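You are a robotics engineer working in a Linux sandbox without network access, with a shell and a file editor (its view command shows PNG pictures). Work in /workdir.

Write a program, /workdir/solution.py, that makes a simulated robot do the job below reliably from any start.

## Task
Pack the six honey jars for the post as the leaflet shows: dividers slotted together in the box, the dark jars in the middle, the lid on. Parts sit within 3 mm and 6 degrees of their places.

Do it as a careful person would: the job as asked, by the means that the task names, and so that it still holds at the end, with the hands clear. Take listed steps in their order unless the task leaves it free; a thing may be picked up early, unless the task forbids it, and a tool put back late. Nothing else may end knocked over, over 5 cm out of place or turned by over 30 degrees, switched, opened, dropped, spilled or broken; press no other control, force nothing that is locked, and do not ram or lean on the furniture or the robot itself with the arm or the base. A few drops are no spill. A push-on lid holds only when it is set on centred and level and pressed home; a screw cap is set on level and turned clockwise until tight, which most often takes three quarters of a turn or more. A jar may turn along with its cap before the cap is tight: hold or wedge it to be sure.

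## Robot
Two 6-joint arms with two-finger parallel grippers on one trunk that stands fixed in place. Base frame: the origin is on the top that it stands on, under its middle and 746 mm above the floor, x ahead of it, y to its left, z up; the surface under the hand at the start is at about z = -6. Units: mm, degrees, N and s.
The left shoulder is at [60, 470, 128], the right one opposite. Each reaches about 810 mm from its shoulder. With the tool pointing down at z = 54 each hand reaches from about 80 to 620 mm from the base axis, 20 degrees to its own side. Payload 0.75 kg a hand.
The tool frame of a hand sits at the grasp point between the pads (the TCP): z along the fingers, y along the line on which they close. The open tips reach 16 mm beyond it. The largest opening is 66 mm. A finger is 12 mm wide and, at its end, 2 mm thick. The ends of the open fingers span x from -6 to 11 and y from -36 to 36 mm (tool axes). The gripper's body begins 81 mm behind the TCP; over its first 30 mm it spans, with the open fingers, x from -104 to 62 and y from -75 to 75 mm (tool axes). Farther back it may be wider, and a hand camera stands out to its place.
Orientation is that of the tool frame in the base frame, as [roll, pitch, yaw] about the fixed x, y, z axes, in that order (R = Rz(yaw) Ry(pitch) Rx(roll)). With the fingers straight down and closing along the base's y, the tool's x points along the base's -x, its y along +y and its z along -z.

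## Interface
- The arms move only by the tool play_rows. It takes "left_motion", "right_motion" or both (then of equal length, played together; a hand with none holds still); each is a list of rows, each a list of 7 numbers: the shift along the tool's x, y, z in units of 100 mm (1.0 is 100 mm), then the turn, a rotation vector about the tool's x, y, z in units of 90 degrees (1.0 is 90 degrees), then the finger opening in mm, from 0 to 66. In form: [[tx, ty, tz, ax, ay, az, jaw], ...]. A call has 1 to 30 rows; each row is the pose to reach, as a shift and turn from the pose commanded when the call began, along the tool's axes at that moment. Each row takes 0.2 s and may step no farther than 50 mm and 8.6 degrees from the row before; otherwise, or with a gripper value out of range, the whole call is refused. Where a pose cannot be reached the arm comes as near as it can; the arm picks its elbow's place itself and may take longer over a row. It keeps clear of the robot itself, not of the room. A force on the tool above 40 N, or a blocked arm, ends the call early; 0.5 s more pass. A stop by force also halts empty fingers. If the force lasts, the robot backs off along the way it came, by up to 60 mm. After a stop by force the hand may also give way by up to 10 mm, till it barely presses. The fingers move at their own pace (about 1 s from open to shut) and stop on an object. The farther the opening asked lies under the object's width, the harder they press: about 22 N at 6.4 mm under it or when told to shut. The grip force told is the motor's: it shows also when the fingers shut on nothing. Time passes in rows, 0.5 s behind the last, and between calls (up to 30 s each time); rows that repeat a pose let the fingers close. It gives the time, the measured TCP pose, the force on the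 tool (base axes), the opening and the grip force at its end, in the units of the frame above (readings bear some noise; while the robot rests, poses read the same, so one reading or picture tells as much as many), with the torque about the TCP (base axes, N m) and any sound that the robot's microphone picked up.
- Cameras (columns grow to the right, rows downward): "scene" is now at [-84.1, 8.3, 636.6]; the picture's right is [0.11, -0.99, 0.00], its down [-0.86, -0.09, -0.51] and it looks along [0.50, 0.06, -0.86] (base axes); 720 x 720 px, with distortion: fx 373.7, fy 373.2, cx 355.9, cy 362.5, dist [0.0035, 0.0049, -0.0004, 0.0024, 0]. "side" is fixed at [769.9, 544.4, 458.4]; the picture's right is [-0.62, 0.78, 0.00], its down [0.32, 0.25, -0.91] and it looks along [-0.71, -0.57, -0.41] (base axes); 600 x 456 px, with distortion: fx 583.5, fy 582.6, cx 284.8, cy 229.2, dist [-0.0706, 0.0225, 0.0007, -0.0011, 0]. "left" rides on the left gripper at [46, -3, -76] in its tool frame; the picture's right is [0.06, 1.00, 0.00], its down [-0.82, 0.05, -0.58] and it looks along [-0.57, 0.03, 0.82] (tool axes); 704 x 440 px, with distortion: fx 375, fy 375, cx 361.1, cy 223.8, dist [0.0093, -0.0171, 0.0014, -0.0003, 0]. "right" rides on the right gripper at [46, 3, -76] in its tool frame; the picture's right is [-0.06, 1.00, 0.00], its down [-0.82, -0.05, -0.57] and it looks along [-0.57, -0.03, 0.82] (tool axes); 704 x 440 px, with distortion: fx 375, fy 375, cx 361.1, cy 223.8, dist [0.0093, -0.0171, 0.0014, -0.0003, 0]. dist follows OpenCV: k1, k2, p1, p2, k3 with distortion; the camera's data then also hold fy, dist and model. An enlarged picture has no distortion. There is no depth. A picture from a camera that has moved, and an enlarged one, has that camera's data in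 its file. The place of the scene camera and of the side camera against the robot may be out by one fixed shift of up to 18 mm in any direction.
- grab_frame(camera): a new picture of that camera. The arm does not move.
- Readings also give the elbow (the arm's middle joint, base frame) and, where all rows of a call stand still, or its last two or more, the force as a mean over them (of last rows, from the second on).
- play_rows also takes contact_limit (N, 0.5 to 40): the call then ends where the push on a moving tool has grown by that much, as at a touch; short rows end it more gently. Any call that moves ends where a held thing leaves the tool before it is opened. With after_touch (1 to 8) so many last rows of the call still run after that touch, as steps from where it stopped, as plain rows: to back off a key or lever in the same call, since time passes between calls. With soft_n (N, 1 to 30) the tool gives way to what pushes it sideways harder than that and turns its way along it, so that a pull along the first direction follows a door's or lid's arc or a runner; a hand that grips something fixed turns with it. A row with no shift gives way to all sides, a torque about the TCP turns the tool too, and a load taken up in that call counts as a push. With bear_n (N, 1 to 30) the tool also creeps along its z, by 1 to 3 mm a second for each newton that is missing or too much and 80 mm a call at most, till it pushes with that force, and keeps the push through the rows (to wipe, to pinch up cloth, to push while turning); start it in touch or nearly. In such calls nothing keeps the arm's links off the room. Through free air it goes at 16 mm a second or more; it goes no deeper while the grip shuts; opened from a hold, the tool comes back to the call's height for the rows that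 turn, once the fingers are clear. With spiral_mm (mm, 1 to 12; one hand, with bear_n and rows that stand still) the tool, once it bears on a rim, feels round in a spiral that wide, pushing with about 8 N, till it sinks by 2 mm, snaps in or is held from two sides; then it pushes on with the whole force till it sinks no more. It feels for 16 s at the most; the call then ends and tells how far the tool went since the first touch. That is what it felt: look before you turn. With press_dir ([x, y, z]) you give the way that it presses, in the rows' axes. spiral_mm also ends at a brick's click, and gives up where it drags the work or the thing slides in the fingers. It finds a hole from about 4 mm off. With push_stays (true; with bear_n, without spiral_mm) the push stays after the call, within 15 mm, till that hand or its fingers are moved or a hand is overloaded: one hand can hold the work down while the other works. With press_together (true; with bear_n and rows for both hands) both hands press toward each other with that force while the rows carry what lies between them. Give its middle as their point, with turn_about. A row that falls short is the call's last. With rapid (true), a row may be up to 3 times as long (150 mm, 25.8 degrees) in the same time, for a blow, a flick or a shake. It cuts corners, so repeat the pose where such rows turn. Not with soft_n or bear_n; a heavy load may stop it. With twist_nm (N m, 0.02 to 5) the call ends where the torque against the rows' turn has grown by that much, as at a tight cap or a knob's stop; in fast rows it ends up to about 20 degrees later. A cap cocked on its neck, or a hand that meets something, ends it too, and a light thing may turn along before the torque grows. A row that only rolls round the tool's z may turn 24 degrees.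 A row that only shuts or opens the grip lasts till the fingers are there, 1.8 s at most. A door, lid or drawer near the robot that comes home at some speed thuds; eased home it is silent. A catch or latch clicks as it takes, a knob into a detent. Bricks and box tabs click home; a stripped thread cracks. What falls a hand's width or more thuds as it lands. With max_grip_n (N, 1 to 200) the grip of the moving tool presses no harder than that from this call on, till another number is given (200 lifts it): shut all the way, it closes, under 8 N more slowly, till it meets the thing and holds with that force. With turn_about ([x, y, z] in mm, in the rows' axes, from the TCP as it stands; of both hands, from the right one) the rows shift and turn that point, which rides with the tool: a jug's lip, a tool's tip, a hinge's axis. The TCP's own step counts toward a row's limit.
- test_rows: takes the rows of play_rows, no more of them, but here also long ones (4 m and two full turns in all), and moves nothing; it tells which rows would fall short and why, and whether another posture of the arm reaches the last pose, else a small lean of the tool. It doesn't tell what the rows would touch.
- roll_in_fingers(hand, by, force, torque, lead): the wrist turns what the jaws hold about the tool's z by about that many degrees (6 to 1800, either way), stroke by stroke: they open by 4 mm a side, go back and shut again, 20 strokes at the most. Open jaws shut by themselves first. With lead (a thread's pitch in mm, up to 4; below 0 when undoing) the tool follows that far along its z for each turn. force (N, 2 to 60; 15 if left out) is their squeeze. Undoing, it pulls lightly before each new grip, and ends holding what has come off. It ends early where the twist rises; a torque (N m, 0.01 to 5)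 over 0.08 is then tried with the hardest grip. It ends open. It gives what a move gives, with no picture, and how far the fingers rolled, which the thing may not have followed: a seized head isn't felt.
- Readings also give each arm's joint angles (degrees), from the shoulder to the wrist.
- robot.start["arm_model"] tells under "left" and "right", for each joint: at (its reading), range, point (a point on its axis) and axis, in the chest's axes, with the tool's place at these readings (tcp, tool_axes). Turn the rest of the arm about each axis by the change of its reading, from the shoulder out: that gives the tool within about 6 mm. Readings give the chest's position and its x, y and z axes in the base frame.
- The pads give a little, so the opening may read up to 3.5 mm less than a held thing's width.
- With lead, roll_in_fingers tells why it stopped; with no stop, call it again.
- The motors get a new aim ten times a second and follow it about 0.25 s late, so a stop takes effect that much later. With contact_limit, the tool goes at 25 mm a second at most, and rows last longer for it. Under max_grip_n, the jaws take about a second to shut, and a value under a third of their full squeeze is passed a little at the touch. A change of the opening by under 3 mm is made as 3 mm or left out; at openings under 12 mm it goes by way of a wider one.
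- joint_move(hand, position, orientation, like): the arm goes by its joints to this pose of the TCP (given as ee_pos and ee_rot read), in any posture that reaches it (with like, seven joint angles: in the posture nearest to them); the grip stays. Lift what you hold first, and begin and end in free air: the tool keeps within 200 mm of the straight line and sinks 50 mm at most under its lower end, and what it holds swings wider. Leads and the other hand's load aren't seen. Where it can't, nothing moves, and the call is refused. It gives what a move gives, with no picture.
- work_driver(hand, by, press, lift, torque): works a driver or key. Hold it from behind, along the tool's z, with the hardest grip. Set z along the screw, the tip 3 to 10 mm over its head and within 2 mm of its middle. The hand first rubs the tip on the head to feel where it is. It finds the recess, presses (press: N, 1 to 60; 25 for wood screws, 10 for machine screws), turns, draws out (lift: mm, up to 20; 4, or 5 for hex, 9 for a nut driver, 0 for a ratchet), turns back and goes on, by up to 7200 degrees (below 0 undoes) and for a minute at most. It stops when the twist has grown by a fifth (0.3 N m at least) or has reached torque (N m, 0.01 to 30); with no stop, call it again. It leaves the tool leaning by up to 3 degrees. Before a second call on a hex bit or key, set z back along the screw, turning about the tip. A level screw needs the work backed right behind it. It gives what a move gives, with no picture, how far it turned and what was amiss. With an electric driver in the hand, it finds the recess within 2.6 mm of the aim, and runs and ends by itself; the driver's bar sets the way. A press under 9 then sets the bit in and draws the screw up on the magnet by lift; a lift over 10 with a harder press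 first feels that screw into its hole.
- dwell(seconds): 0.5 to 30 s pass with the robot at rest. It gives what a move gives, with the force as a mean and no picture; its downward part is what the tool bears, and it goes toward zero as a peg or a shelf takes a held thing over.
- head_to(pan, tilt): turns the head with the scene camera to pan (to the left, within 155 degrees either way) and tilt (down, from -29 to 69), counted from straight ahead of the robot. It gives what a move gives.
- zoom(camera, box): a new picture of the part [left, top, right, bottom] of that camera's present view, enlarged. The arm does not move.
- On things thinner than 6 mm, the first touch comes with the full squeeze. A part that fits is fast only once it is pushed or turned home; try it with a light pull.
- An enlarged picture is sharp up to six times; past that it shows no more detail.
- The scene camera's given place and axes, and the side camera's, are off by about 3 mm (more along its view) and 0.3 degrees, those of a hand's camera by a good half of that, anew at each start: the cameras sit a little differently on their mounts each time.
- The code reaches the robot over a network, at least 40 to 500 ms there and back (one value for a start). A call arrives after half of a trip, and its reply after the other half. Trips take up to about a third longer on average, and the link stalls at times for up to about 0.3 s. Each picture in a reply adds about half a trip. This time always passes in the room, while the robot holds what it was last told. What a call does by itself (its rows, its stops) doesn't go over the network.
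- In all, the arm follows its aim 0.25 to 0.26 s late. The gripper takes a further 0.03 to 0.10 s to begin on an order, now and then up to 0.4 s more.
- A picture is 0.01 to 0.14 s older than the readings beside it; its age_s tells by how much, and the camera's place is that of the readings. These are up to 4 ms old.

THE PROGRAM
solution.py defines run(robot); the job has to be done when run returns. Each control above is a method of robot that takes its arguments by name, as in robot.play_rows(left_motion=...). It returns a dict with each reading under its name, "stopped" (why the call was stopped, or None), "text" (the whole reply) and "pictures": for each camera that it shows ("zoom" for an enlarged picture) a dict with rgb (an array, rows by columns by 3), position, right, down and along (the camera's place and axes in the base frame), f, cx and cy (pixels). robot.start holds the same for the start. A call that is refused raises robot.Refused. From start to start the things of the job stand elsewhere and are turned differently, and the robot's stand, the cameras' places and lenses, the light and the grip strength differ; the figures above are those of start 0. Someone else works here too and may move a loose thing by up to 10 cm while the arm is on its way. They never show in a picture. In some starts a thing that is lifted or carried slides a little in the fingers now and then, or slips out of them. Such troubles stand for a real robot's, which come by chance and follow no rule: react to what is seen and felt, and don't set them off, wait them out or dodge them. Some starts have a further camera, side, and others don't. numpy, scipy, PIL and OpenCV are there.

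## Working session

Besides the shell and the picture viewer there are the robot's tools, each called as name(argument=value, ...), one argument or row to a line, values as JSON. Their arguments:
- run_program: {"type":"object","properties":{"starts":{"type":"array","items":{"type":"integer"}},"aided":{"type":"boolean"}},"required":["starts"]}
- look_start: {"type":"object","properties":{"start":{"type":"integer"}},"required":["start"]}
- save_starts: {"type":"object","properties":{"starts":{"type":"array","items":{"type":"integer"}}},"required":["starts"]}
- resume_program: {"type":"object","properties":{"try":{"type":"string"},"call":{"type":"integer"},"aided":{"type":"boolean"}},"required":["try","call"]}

Start 0 reads:
time_s: 0.0
left_ee_pos: [336.8, 110.6, 214.0]
left_ee_rot: [179.4, -0.5, 179.9]
left_wrist_force: [0.5, 0.8, 0.5]
left_wrist_torque: [-0.01, -0.01, -0.05]
left_gripper_width: 65.9
left_grip_force: 0.1
left_joint angles: [52.4, 19.7, 0.0, 65.8, 0.0, 95.3, 52.3]
left_elbow: [156.1, 345.0, 390.0]
right_ee_pos: [317.3, -157.5, 215.3]
right_ee_rot: [-179.4, -0.4, 180.0]
right_wrist_force: [-0.6, 0.2, -0.3]
right_wrist_torque: [0.05, 0.01, -0.05]
right_gripper_width: 65.9
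right_grip_force: 0.1
right_joint angles: [50.6, 9.3, 0.0, 80.5, 0.0, 90.9, 50.5]
right_elbow: [128.1, -387.0, 413.9]
chest position: [0.1, -0.1, 128.1]
chest axes: [[1.0, -0.0003, 0.0], [0.0003, 1.0, 0.0], [0.0, 0.0, 1.0]]
head pan, tilt: [6.2, 59.5]
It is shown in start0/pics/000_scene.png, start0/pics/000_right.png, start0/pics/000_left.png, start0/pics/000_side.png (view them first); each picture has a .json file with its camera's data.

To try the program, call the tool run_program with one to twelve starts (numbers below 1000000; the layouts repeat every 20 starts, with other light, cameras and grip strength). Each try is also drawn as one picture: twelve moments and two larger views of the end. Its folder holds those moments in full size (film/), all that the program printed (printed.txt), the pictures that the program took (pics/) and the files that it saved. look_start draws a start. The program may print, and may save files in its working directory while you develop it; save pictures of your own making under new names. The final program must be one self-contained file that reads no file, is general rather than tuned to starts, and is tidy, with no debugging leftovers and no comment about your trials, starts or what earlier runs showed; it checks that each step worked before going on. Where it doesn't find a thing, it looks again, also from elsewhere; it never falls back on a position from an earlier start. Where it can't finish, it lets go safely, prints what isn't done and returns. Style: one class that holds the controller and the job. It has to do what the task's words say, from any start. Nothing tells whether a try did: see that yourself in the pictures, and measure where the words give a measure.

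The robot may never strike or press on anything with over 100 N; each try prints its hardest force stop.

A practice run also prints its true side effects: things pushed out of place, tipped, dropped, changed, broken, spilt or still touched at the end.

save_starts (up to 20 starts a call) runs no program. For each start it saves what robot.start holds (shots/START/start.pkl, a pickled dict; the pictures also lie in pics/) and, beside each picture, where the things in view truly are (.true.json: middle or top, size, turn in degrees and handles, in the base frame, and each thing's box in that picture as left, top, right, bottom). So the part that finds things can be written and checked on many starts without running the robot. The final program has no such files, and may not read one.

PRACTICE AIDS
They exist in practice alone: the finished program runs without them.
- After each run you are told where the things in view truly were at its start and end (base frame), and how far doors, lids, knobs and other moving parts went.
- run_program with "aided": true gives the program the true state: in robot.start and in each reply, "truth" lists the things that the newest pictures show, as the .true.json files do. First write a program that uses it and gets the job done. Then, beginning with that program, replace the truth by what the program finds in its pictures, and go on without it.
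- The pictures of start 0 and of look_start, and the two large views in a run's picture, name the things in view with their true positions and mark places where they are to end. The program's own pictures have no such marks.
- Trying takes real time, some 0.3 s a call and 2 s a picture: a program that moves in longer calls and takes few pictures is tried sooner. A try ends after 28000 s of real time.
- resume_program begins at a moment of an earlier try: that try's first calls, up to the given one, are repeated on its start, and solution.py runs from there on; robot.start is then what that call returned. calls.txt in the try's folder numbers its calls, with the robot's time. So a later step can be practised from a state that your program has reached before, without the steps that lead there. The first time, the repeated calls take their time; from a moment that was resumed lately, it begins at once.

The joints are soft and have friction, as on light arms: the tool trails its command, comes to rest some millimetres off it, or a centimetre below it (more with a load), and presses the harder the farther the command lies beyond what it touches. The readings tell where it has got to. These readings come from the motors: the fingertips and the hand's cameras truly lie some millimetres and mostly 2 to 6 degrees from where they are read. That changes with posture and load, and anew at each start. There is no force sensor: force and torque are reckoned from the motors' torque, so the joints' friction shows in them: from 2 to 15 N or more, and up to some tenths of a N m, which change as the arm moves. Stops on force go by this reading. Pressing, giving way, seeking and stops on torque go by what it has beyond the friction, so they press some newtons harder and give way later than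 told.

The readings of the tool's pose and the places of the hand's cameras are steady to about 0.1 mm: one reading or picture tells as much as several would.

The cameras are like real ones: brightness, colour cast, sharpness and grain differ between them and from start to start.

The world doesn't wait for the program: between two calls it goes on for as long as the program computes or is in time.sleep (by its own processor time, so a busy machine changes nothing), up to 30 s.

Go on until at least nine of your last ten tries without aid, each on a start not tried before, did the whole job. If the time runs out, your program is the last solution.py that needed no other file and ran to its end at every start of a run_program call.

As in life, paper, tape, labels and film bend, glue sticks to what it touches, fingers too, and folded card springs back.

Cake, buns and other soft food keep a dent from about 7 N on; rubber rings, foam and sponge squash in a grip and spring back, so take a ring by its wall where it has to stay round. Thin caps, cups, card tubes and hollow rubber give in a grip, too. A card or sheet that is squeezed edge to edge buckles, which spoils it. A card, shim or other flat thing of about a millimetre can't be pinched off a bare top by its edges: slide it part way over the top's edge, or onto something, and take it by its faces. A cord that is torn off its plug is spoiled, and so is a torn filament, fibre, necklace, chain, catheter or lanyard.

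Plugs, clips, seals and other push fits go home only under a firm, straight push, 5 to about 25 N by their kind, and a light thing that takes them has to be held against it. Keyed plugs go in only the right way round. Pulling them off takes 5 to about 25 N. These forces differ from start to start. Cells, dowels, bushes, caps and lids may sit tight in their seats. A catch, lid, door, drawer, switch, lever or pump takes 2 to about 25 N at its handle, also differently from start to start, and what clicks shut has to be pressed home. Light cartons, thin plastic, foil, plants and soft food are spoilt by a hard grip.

```bash
cd /workdir; ls -laR . | head -50; cat start0/pics/*.json; nproc; python3 -c "import cv2, numpy, scipy; print(cv2.__version__, numpy.__version__, scipy.__version__)"
```

```text
.:
total 16
drwxr-xr-x  4 agent agent 4096 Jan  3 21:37 .
drwxr-xr-x 22 root  root  4096 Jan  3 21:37 ..
drwxr-xr-x  2 agent agent 4096 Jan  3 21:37 pics
drwxr-xr-x  3 agent agent 4096 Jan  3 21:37 start0

./pics:
total 8
drwxr-xr-x 2 agent agent 4096 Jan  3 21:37 .
drwxr-xr-x 4 agent agent 4096 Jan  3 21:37 ..

./start0:
total 12
drwxr-xr-x 3 agent agent 4096 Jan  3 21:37 .
drwxr-xr-x 4 agent agent 4096 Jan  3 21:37 ..
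drwxr-xr-x 2 agent agent 4096 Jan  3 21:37 pics

./start0/pics:
total 1748
drwxr-xr-x 2 agent agent   4096 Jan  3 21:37 .
drwxr-xr-x 3 agent agent   4096 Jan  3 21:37 ..
-rw-r--r-- 1 agent agent    273 Jan  1  1970 000_left.json
-rw-r--r-- 1 agent agent 321592 Jan  1  1970 000_left.png
-rw-r--r-- 1 agent agent    276 Jan  1  1970 000_right.json
-rw-r--r-- 1 agent agent 393835 Jan  1  1970 000_right.png
-rw-r--r-- 1 agent agent    268 Jan  1  1970 000_scene.json
-rw-r--r-- 1 agent agent 675966 Jan  1  1970 000_scene.png
-rw-r--r-- 1 agent agent    271 Jan  1  1970 000_side.json
-rw-r--r-- 1 agent agent 363985 Jan  1  1970 000_side.png
{"position": [291.4, 106.8, 291.2], "right": [-0.0585, 0.9982, 0.0111], "down": [0.8216, 0.0419, 0.5685], "along": [0.567, 0.0423, -0.8226], "f": 375.0, "cx": 361.1, "cy": 223.8, "fy": 375.0, "dist": [0.0093, -0.0171, 0.0014, -0.0003, 0], "model": "radial", "age_s": 0.087}{"position": [271.3, -154.5, 291.0], "right": [0.0602, 0.9982, -0.0106], "down": [0.8211, -0.0434, 0.5693], "along": [0.5678, -0.043, -0.8221], "f": 375.0, "cx": 361.1, "cy": 223.8, "fy": 375.0, "dist": [0.0093, -0.0171, 0.0014, -0.0003, 0], "model": "radial", "age_s": 0.091}{"position": [-84.1, 8.3, 636.6], "right": [0.1086, -0.9941, 0.0], "down": [-0.8568, -0.0936, -0.507], "along": [0.504, 0.055, -0.8619], "f": 373.7, "cx": 355.9, "cy": 362.5, "fy": 373.2, "dist": [0.0035, 0.0049, -0.0004, 0.0024, 0], "model": "radial", "age_s": 0.105}{"position": [769.9, 544.4, 458.4], "right": [-0.623, 0.7822, 0.0], "down": [0.3174, 0.2527, -0.914], "along": [-0.715, -0.5694, -0.4057], "f": 583.5, "cx": 284.8, "cy": 229.2, "fy": 582.6, "dist": [-0.0706, 0.0225, 0.0007, -0.0011, 0], "model": "radial", "age_s": 0.109}2
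4.12.0 2.3.5 1.16.1
```

View /workdir/start0/pics/000_scene.png

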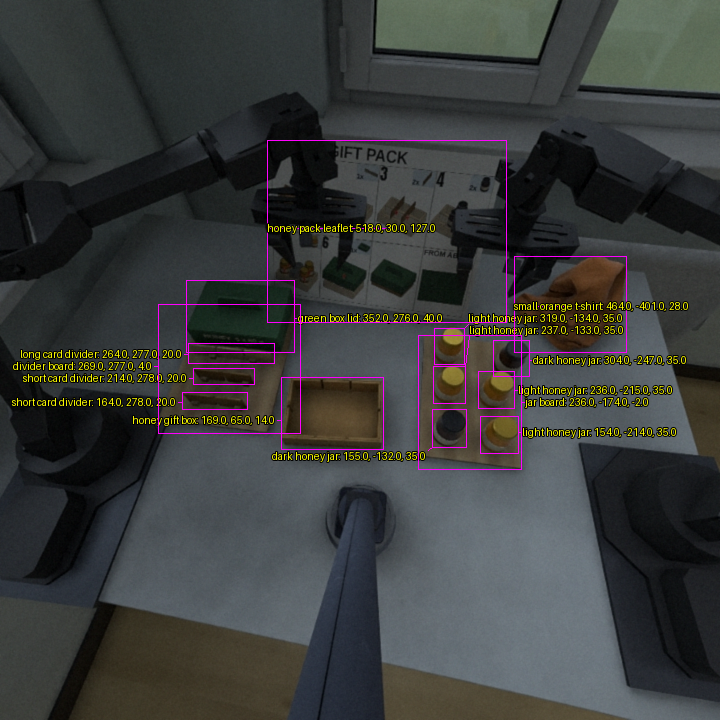

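View /workdir/start0/pics/000_right.png

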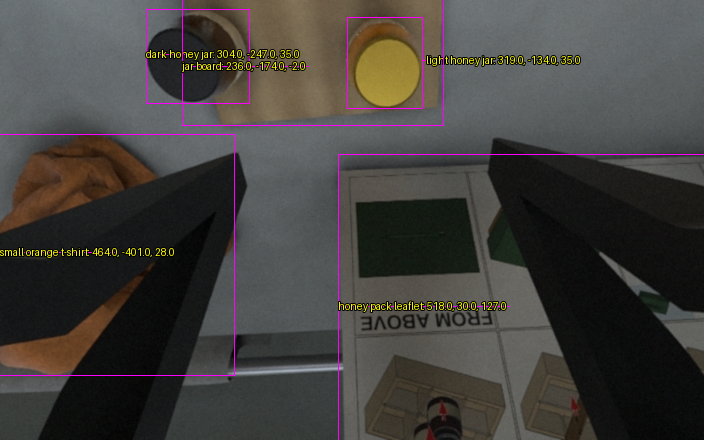

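View /workdir/start0/pics/000_left.png

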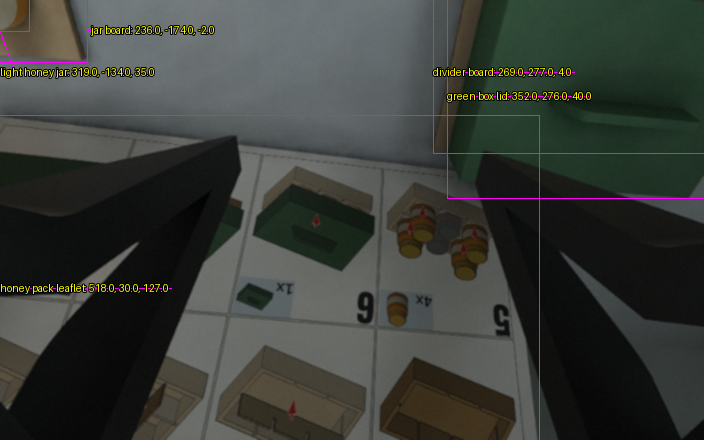

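View /workdir/start0/pics/000_side.png

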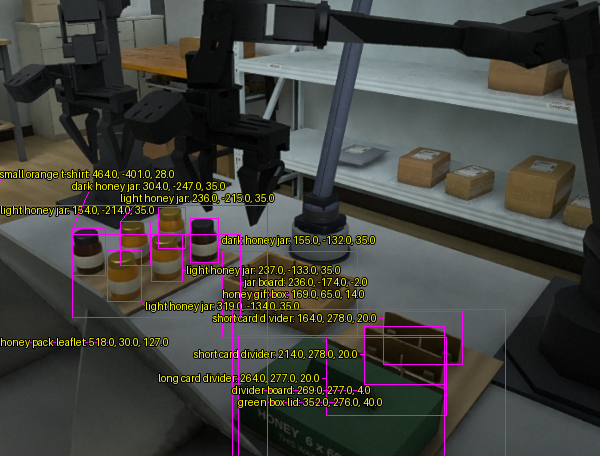

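save_starts(
  starts=[0,1,2,3,4,5,6,7,8,9,10,11,12,13,14,15,16,17,18,19],
)

```text
shots/0: start.pkl, pics/000_scene.true.json, pics/000_right.true.json, pics/000_left.true.json, pics/000_side.true.json
shots/1: start.pkl, pics/000_scene.true.json, pics/000_right.true.json, pics/000_left.true.json, pics/000_side.true.json
shots/2: start.pkl, pics/000_scene.true.json, pics/000_right.true.json, pics/000_left.true.json, pics/000_side.true.json
shots/3: start.pkl, pics/000_scene.true.json, pics/000_right.true.json, pics/000_left.true.json, pics/000_side.true.json
shots/4: start.pkl, pics/000_scene.true.json, pics/000_right.true.json, pics/000_left.true.json, pics/000_side.true.json
shots/5: start.pkl, pics/000_scene.true.json, pics/000_right.true.json, pics/000_left.true.json, pics/000_side.true.json
shots/6: start.pkl, pics/000_scene.true.json, pics/000_right.true.json, pics/000_left.true.json, pics/000_side.true.json
shots/7: start.pkl, pics/000_scene.true.json, pics/000_right.true.json, pics/000_left.true.json, pics/000_side.true.json
shots/8: start.pkl, pics/000_scene.true.json, pics/000_right.true.json, pics/000_left.true.json, pics/000_side.true.json
shots/9: start.pkl, pics/000_scene.true.json, pics/000_right.true.json, pics/000_left.true.json, pics/000_side.true.json
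shots/10: start.pkl, pics/000_scene.true.json, pics/000_right.true.json, pics/000_left.true.json, pics/000_side.true.json
shots/11: start.pkl, pics/000_scene.true.json, pics/000_right.true.json, pics/000_left.true.json, pics/000_side.true.json
shots/12: start.pkl, pics/000_scene.true.json, pics/000_right.true.json, pics/000_left.true.json, pics/000_side.true.json
shots/13: start.pkl, pics/000_scene.true.json, pics/000_right.true.json, pics/000_left.true.json, pics/000_side.true.json
shots/14: start.pkl, pics/000_scene.true.json, pics/000_right.true.json, pics/000_left.true.json, pics/000_side.true.json
shots/15: start.pkl, pics/000_scene.true.json, pics/000_right.true.json, pics/000_left.true.json, pics/000_side.true.json
shots/16: start.pkl, pics/000_scene.true.json, pics/000_right.true.json, pics/000_left.true.json, pics/000_side.true.json
shots/17: start.pkl, pics/000_scene.true.json, pics/000_right.true.json, pics/000_left.true.json, pics/000_side.true.json
shots/18: start.pkl, pics/000_scene.true.json, pics/000_right.true.json, pics/000_left.true.json, pics/000_side.true.json
shots/19: start.pkl, pics/000_scene.true.json, pics/000_right.true.json, pics/000_left.true.json, pics/000_side.true.json
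```

```bash
cd /workdir; ls -la shots/0 shots/0/pics; cat shots/0/pics/000_scene.true.json; python3 -c "
import pickle
s=pickle.load(open('shots/0/start.pkl','rb'))
for k,v in s.items():
    if k=='pictures':
        for c,p in v.items():
            print(c,{a:(b if a!='rgb' else b.shape) for a,b in p.items()})
    else: print(k,':',v)
"
```

```text
shots/0:
total 4156
drwxr-xr-x  3 agent agent    4096 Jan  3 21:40 .
drwxr-xr-x 22 agent agent    4096 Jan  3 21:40 ..
drwxr-xr-x  2 agent agent    4096 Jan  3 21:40 pics
-rw-r--r--  1 agent agent 4240099 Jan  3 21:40 start.pkl

shots/0/pics:
total 1804
drwxr-xr-x 2 agent agent   4096 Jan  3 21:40 .
drwxr-xr-x 3 agent agent   4096 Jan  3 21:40 ..
-rw-r--r-- 1 agent agent    273 Jan  1  1970 000_left.json
-rw-r--r-- 1 agent agent 330672 Jan  1  1970 000_left.png
-rw-r--r-- 1 agent agent   2489 Jan  1  1970 000_left.true.json
-rw-r--r-- 1 agent agent    276 Jan  1  1970 000_right.json
-rw-r--r-- 1 agent agent 415046 Jan  1  1970 000_right.png
-rw-r--r-- 1 agent agent   2495 Jan  1  1970 000_right.true.json
-rw-r--r-- 1 agent agent    268 Jan  1  1970 000_scene.json
-rw-r--r-- 1 agent agent 696724 Jan  1  1970 000_scene.png
-rw-r--r-- 1 agent agent   2790 Jan  1  1970 000_scene.true.json
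-rw-r--r-- 1 agent agent    271 Jan  1  1970 000_side.json
-rw-r--r-- 1 agent agent 353170 Jan  1  1970 000_side.png
-rw-r--r-- 1 agent agent   2788 Jan  1  1970 000_side.true.json
{"time_s": 0.0, "things": [{"name": "honey gift box", "centre": [169.0, 65.0, 14.0], "size": [167.0, 115.0, 40.0], "yaw": 94.0, "tilt": 0, "foot_top_z": [-6.0, 34.0], "box": [281, 377, 383, 449]}, {"name": "long card divider", "centre": [264.0, 277.0, 20.0], "size": [159.0, 3.0, 36.0], "yaw": -91.0, "tilt": 0, "foot_top_z": [2.0, 38.0], "box": [188, 343, 274, 363]}, {"name": "short card divider", "centre": [164.0, 278.0, 20.0], "size": [107.0, 3.0, 36.0], "yaw": -91.0, "tilt": 0, "foot_top_z": [2.0, 38.0], "box": [182, 392, 247, 409]}, {"name": "short card divider", "centre": [214.0, 278.0, 20.0], "size": [107.0, 3.0, 36.0], "yaw": -91.0, "tilt": 0, "foot_top_z": [2.0, 38.0], "box": [193, 368, 254, 384]}, {"name": "green box lid", "centre": [352.0, 276.0, 40.0], "size": [177.0, 125.0, 77.0], "yaw": -91.0, "tilt": 0, "foot_top_z": [2.0, 79.0], "box": [186, 280, 294, 352]}, {"name": "light honey jar", "centre": [237.0, -133.0, 35.0], "size": [46.0, 46.0, 66.0], "yaw": 89.0, "tilt": 0, "foot_top_z": [2.0, 68.0], "box": [433, 366, 465, 403]}, {"name": "light honey jar", "centre": [154.0, -214.0, 35.0], "size": [46.0, 46.0, 66.0], "yaw": 89.0, "tilt": 0, "foot_top_z": [2.0, 68.0], "box": [480, 416, 518, 453]}, {"name": "light honey jar", "centre": [319.0, -134.0, 35.0], "size": [46.0, 46.0, 66.0], "yaw": 89.0, "tilt": 0, "foot_top_z": [2.0, 68.0], "box": [434, 328, 464, 364]}, {"name": "light honey jar", "centre": [236.0, -215.0, 35.0], "size": [46.0, 46.0, 66.0], "yaw": 89.0, "tilt": 0, "foot_top_z": [2.0, 68.0], "box": [478, 371, 514, 408]}, {"name": "dark honey jar", "centre": [155.0, -132.0, 35.0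], "size": [46.0, 46.0, 66.0], "yaw": 89.0, "tilt": 0, "foot_top_z": [2.0, 68.0], "box": [432, 409, 466, 447]}, {"name": "dark honey jar", "centre": [304.0, -247.0, 35.0], "size": [46.0, 46.0, 66.0], "yaw": 46.0, "tilt": 0, "foot_top_z": [2.0, 68.0], "box": [493, 340, 529, 376]}, {"name": "jar board", "centre": [236.0, -174.0, -2.0], "size": [170.0, 250.0, 8.0], "yaw": -91.0, "tilt": 0, "foot_top_z": [-6.0, 2.0], "box": [418, 335, 521, 469]}, {"name": "honey pack leaflet", "centre": [518.0, 30.0, 127.0], "size": [420.0, 193.0, 265.0], "yaw": -93.0, "tilt": 0, "foot_top_z": [-6.0, 259.0], "box": [267, 140, 506, 322]}, {"name": "divider board", "centre": [269.0, 277.0, 4.0], "size": [200.0, 290.0, 20.0], "yaw": -91.0, "tilt": 0, "foot_top_z": [-6.0, 14.0], "box": [158, 304, 300, 433]}, {"name": "small orange t-shirt", "centre": [464.0, -401.0, 28.0], "corners": [[359.0, -366.0, -4.0], [457.0, -494.0, 1.0], [567.0, -416.0, 1.0], [464.0, -281.0, 5.0]], "top_z": 111.0, "own_corners": [[454.0, -444.0, -5.0], [437.0, -393.0, -4.0], [461.0, -285.0, -5.0], [519.0, -444.0, -5.0]], "lies_open": 0.18, "neck": [466.0, -371.0, 50.0], "box": [514, 256, 626, 352]}]}stopped : None
text : time_s: 0.0
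left_ee_pos: [336.8, 110.6, 214.0]
left_ee_rot: [179.4, -0.5, 179.9]
left_wrist_force: [0.5, 0.8, 0.5]
left_wrist_torque: [-0.01, -0.01, -0.05]
left_gripper_width: 65.9
left_grip_force: 0.1
left_joint angles: [52.4, 19.7, 0.0, 65.8, 0.0, 95.3, 52.3]
left_elbow: [156.1, 345.0, 390.0]
right_ee_pos: [317.3, -157.5, 215.3]
right_ee_rot: [-179.4, -0.4, 180.0]
right_wrist_force: [-0.6, 0.2, -0.3]
right_wrist_torque: [0.05, 0.01, -0.05]
right_gripper_width: 65.9
right_grip_force: 0.1
right_joint angles: [50.6, 9.3, 0.0, 80.5, 0.0, 90.9, 50.5]
right_elbow: [128.1, -387.0, 413.9]
chest position: [0.1, -0.1, 128.1]
chest axes: [[1.0, -0.0003, 0.0], [0.0003, 1.0, 0.0], [0.0, 0.0, 1.0]]
head pan, tilt: [6.2, 59.5]
time_s : 0.0
left_ee_pos : [336.8, 110.6, 214.0]
left_ee_rot : [179.4, -0.5, 179.9]
left_wrist_force : [0.5, 0.8, 0.5]
left_wrist_torque : [-0.01, -0.01, -0.05]
left_gripper_width : 65.9
left_grip_force : 0.1
left_joint angles : [52.4, 19.7, 0.0, 65.8, 0.0, 95.3, 52.3]
left_elbow : [156.1, 345.0, 390.0]
right_ee_pos : [317.3, -157.5, 215.3]
right_ee_rot : [-179.4, -0.4, 180.0]
right_wrist_force : [-0.6, 0.2, -0.3]
right_wrist_torque : [0.05, 0.01, -0.05]
right_gripper_width : 65.9
right_grip_force : 0.1
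right_joint angles : [50.6, 9.3, 0.0, 80.5, 0.0, 90.9, 50.5]
right_elbow : [128.1, -387.0, 413.9]
chest position : [0.1, -0.1, 128.1]
chest axes : [[1.0, -0.0003, 0.0], [0.0003, 1.0, 0.0], [0.0, 0.0, 1.0]]
head pan, tilt : [6.2, 59.5]
scene {'position': array([-84.1,   8.3, 636.6]), 'right': array([ 0.1086, -0.9941,  0.    ]), 'down': array([-0.8568, -0.0936, -0.507 ]), 'along': array([ 0.504 ,  0.055 , -0.8619]), 'f': 373.7, 'cx': 355.9, 'cy': 362.5, 'fy': 373.2, 'dist': array([ 0.0035,  0.0049, -0.0004,  0.0024,  0.    ]), 'model': 'radial', 'age_s': 0.105, 'rgb': (720, 720, 3)}
right {'position': array([ 271.3, -154.5,  291. ]), 'right': array([ 0.0602,  0.9982, -0.0106]), 'down': array([ 0.8211, -0.0434,  0.5693]), 'along': array([ 0.5678, -0.043 , -0.8221]), 'f': 375.0, 'cx': 361.1, 'cy': 223.8, 'fy': 375.0, 'dist': array([ 0.0093, -0.0171,  0.0014, -0.0003,  0.    ]), 'model': 'radial', 'age_s': 0.091, 'rgb': (440, 704, 3)}
left {'position': array([291.4, 106.8, 291.2]), 'right': array([-0.0585,  0.9982,  0.0111]), 'down': array([0.8216, 0.0419, 0.5685]), 'along': array([ 0.567 ,  0.0423, -0.8226]), 'f': 375.0, 'cx': 361.1, 'cy': 223.8, 'fy': 375.0, 'dist': array([ 0.0093, -0.0171,  0.0014, -0.0003,  0.    ]), 'model': 'radial', 'age_s': 0.087, 'rgb': (440, 704, 3)}
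side {'position': array([769.9, 544.4, 458.4]), 'right': array([-0.623 ,  0.7822,  0.    ]), 'down': array([ 0.3174,  0.2527, -0.914 ]), 'along': array([-0.715 , -0.5694, -0.4057]), 'f': 583.5, 'cx': 284.8, 'cy': 229.2, 'fy': 582.6, 'dist': array([-0.0706,  0.0225,  0.0007, -0.0011,  0.    ]), 'model': 'radial', 'age_s': 0.109, 'rgb': (456, 600, 3)}
arm_model : {'left': {'at': [52.38, 19.69, 0.0, 65.84, 0.05, 95.26, 52.29], 'range': [[-175.0, 175.0], [-104.0, 70.0], [0.0, 0.0], [2.0, 178.0], [-175.0, 175.0], [-105.0, 126.0], [-175.0, 175.0]], 'point': [[60.0, 470.0, -48.0], [60.0, 470.0, 0.0], [60.0, 470.0, 0.0], [155.9, 345.5, 262.4], [277.6, 187.6, 278.0], [338.5, 108.6, 285.8], [337.5, 109.7, 181.1]], 'axis': [[0.0, 0.0, -1.0], [0.7921, 0.6104, 0.0], [0.0, 0.0, 0.0], [0.7921, 0.6104, 0.0], [-0.6086, 0.7897, -0.0779], [0.7921, 0.6104, -0.0009], [0.0091, -0.0104, 0.9999]], 'slides': [False, False, False, False, False, False, False], 'tcp': [336.8, 110.7, 86.1], 'tool_axes': [[-1.0, 0.0008, 0.0083], [0.0009, 0.9999, 0.0104], [-0.0083, 0.0104, -0.9999]]}, 'right': {'at': [50.57, 9.35, 0.0, 80.54, -0.03, 90.86, 50.51], 'range': [[-175.0, 175.0], [-104.0, 70.0], [0.0, 0.0], [2.0, 178.0], [-175.0, 175.0], [-105.0, 126.0], [-175.0, 175.0]], 'point': [[60.0, -470.0, -48.0], [60.0, -470.0, 0.0], [60.0, -470.0, 0.0], [128.3, -387.0, 286.4], [255.3, -232.5, 286.8], [318.8, -155.3, 287.0], [318.0, -156.4, 182.2]], 'axis': [[0.0, 0.0, 1.0], [-0.7724, 0.6352, 0.0], [0.0, 0.0, 0.0], [-0.7724, 0.6352, 0.0], [0.6352, 0.7724, 0.0019], [-0.7724, 0.6352, -0.0006], [-0.0079, -0.0105, -0.9999]], 'slides': [False, False, False, False, False, False, False], 'tcp': [317.3, -157.4, 87.2], 'tool_axes': [[-1.0, -0.0002, 0.0071], [-0.0003, 0.9999, -0.0105], [-0.0071, -0.0105, -0.9999]]}}
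```

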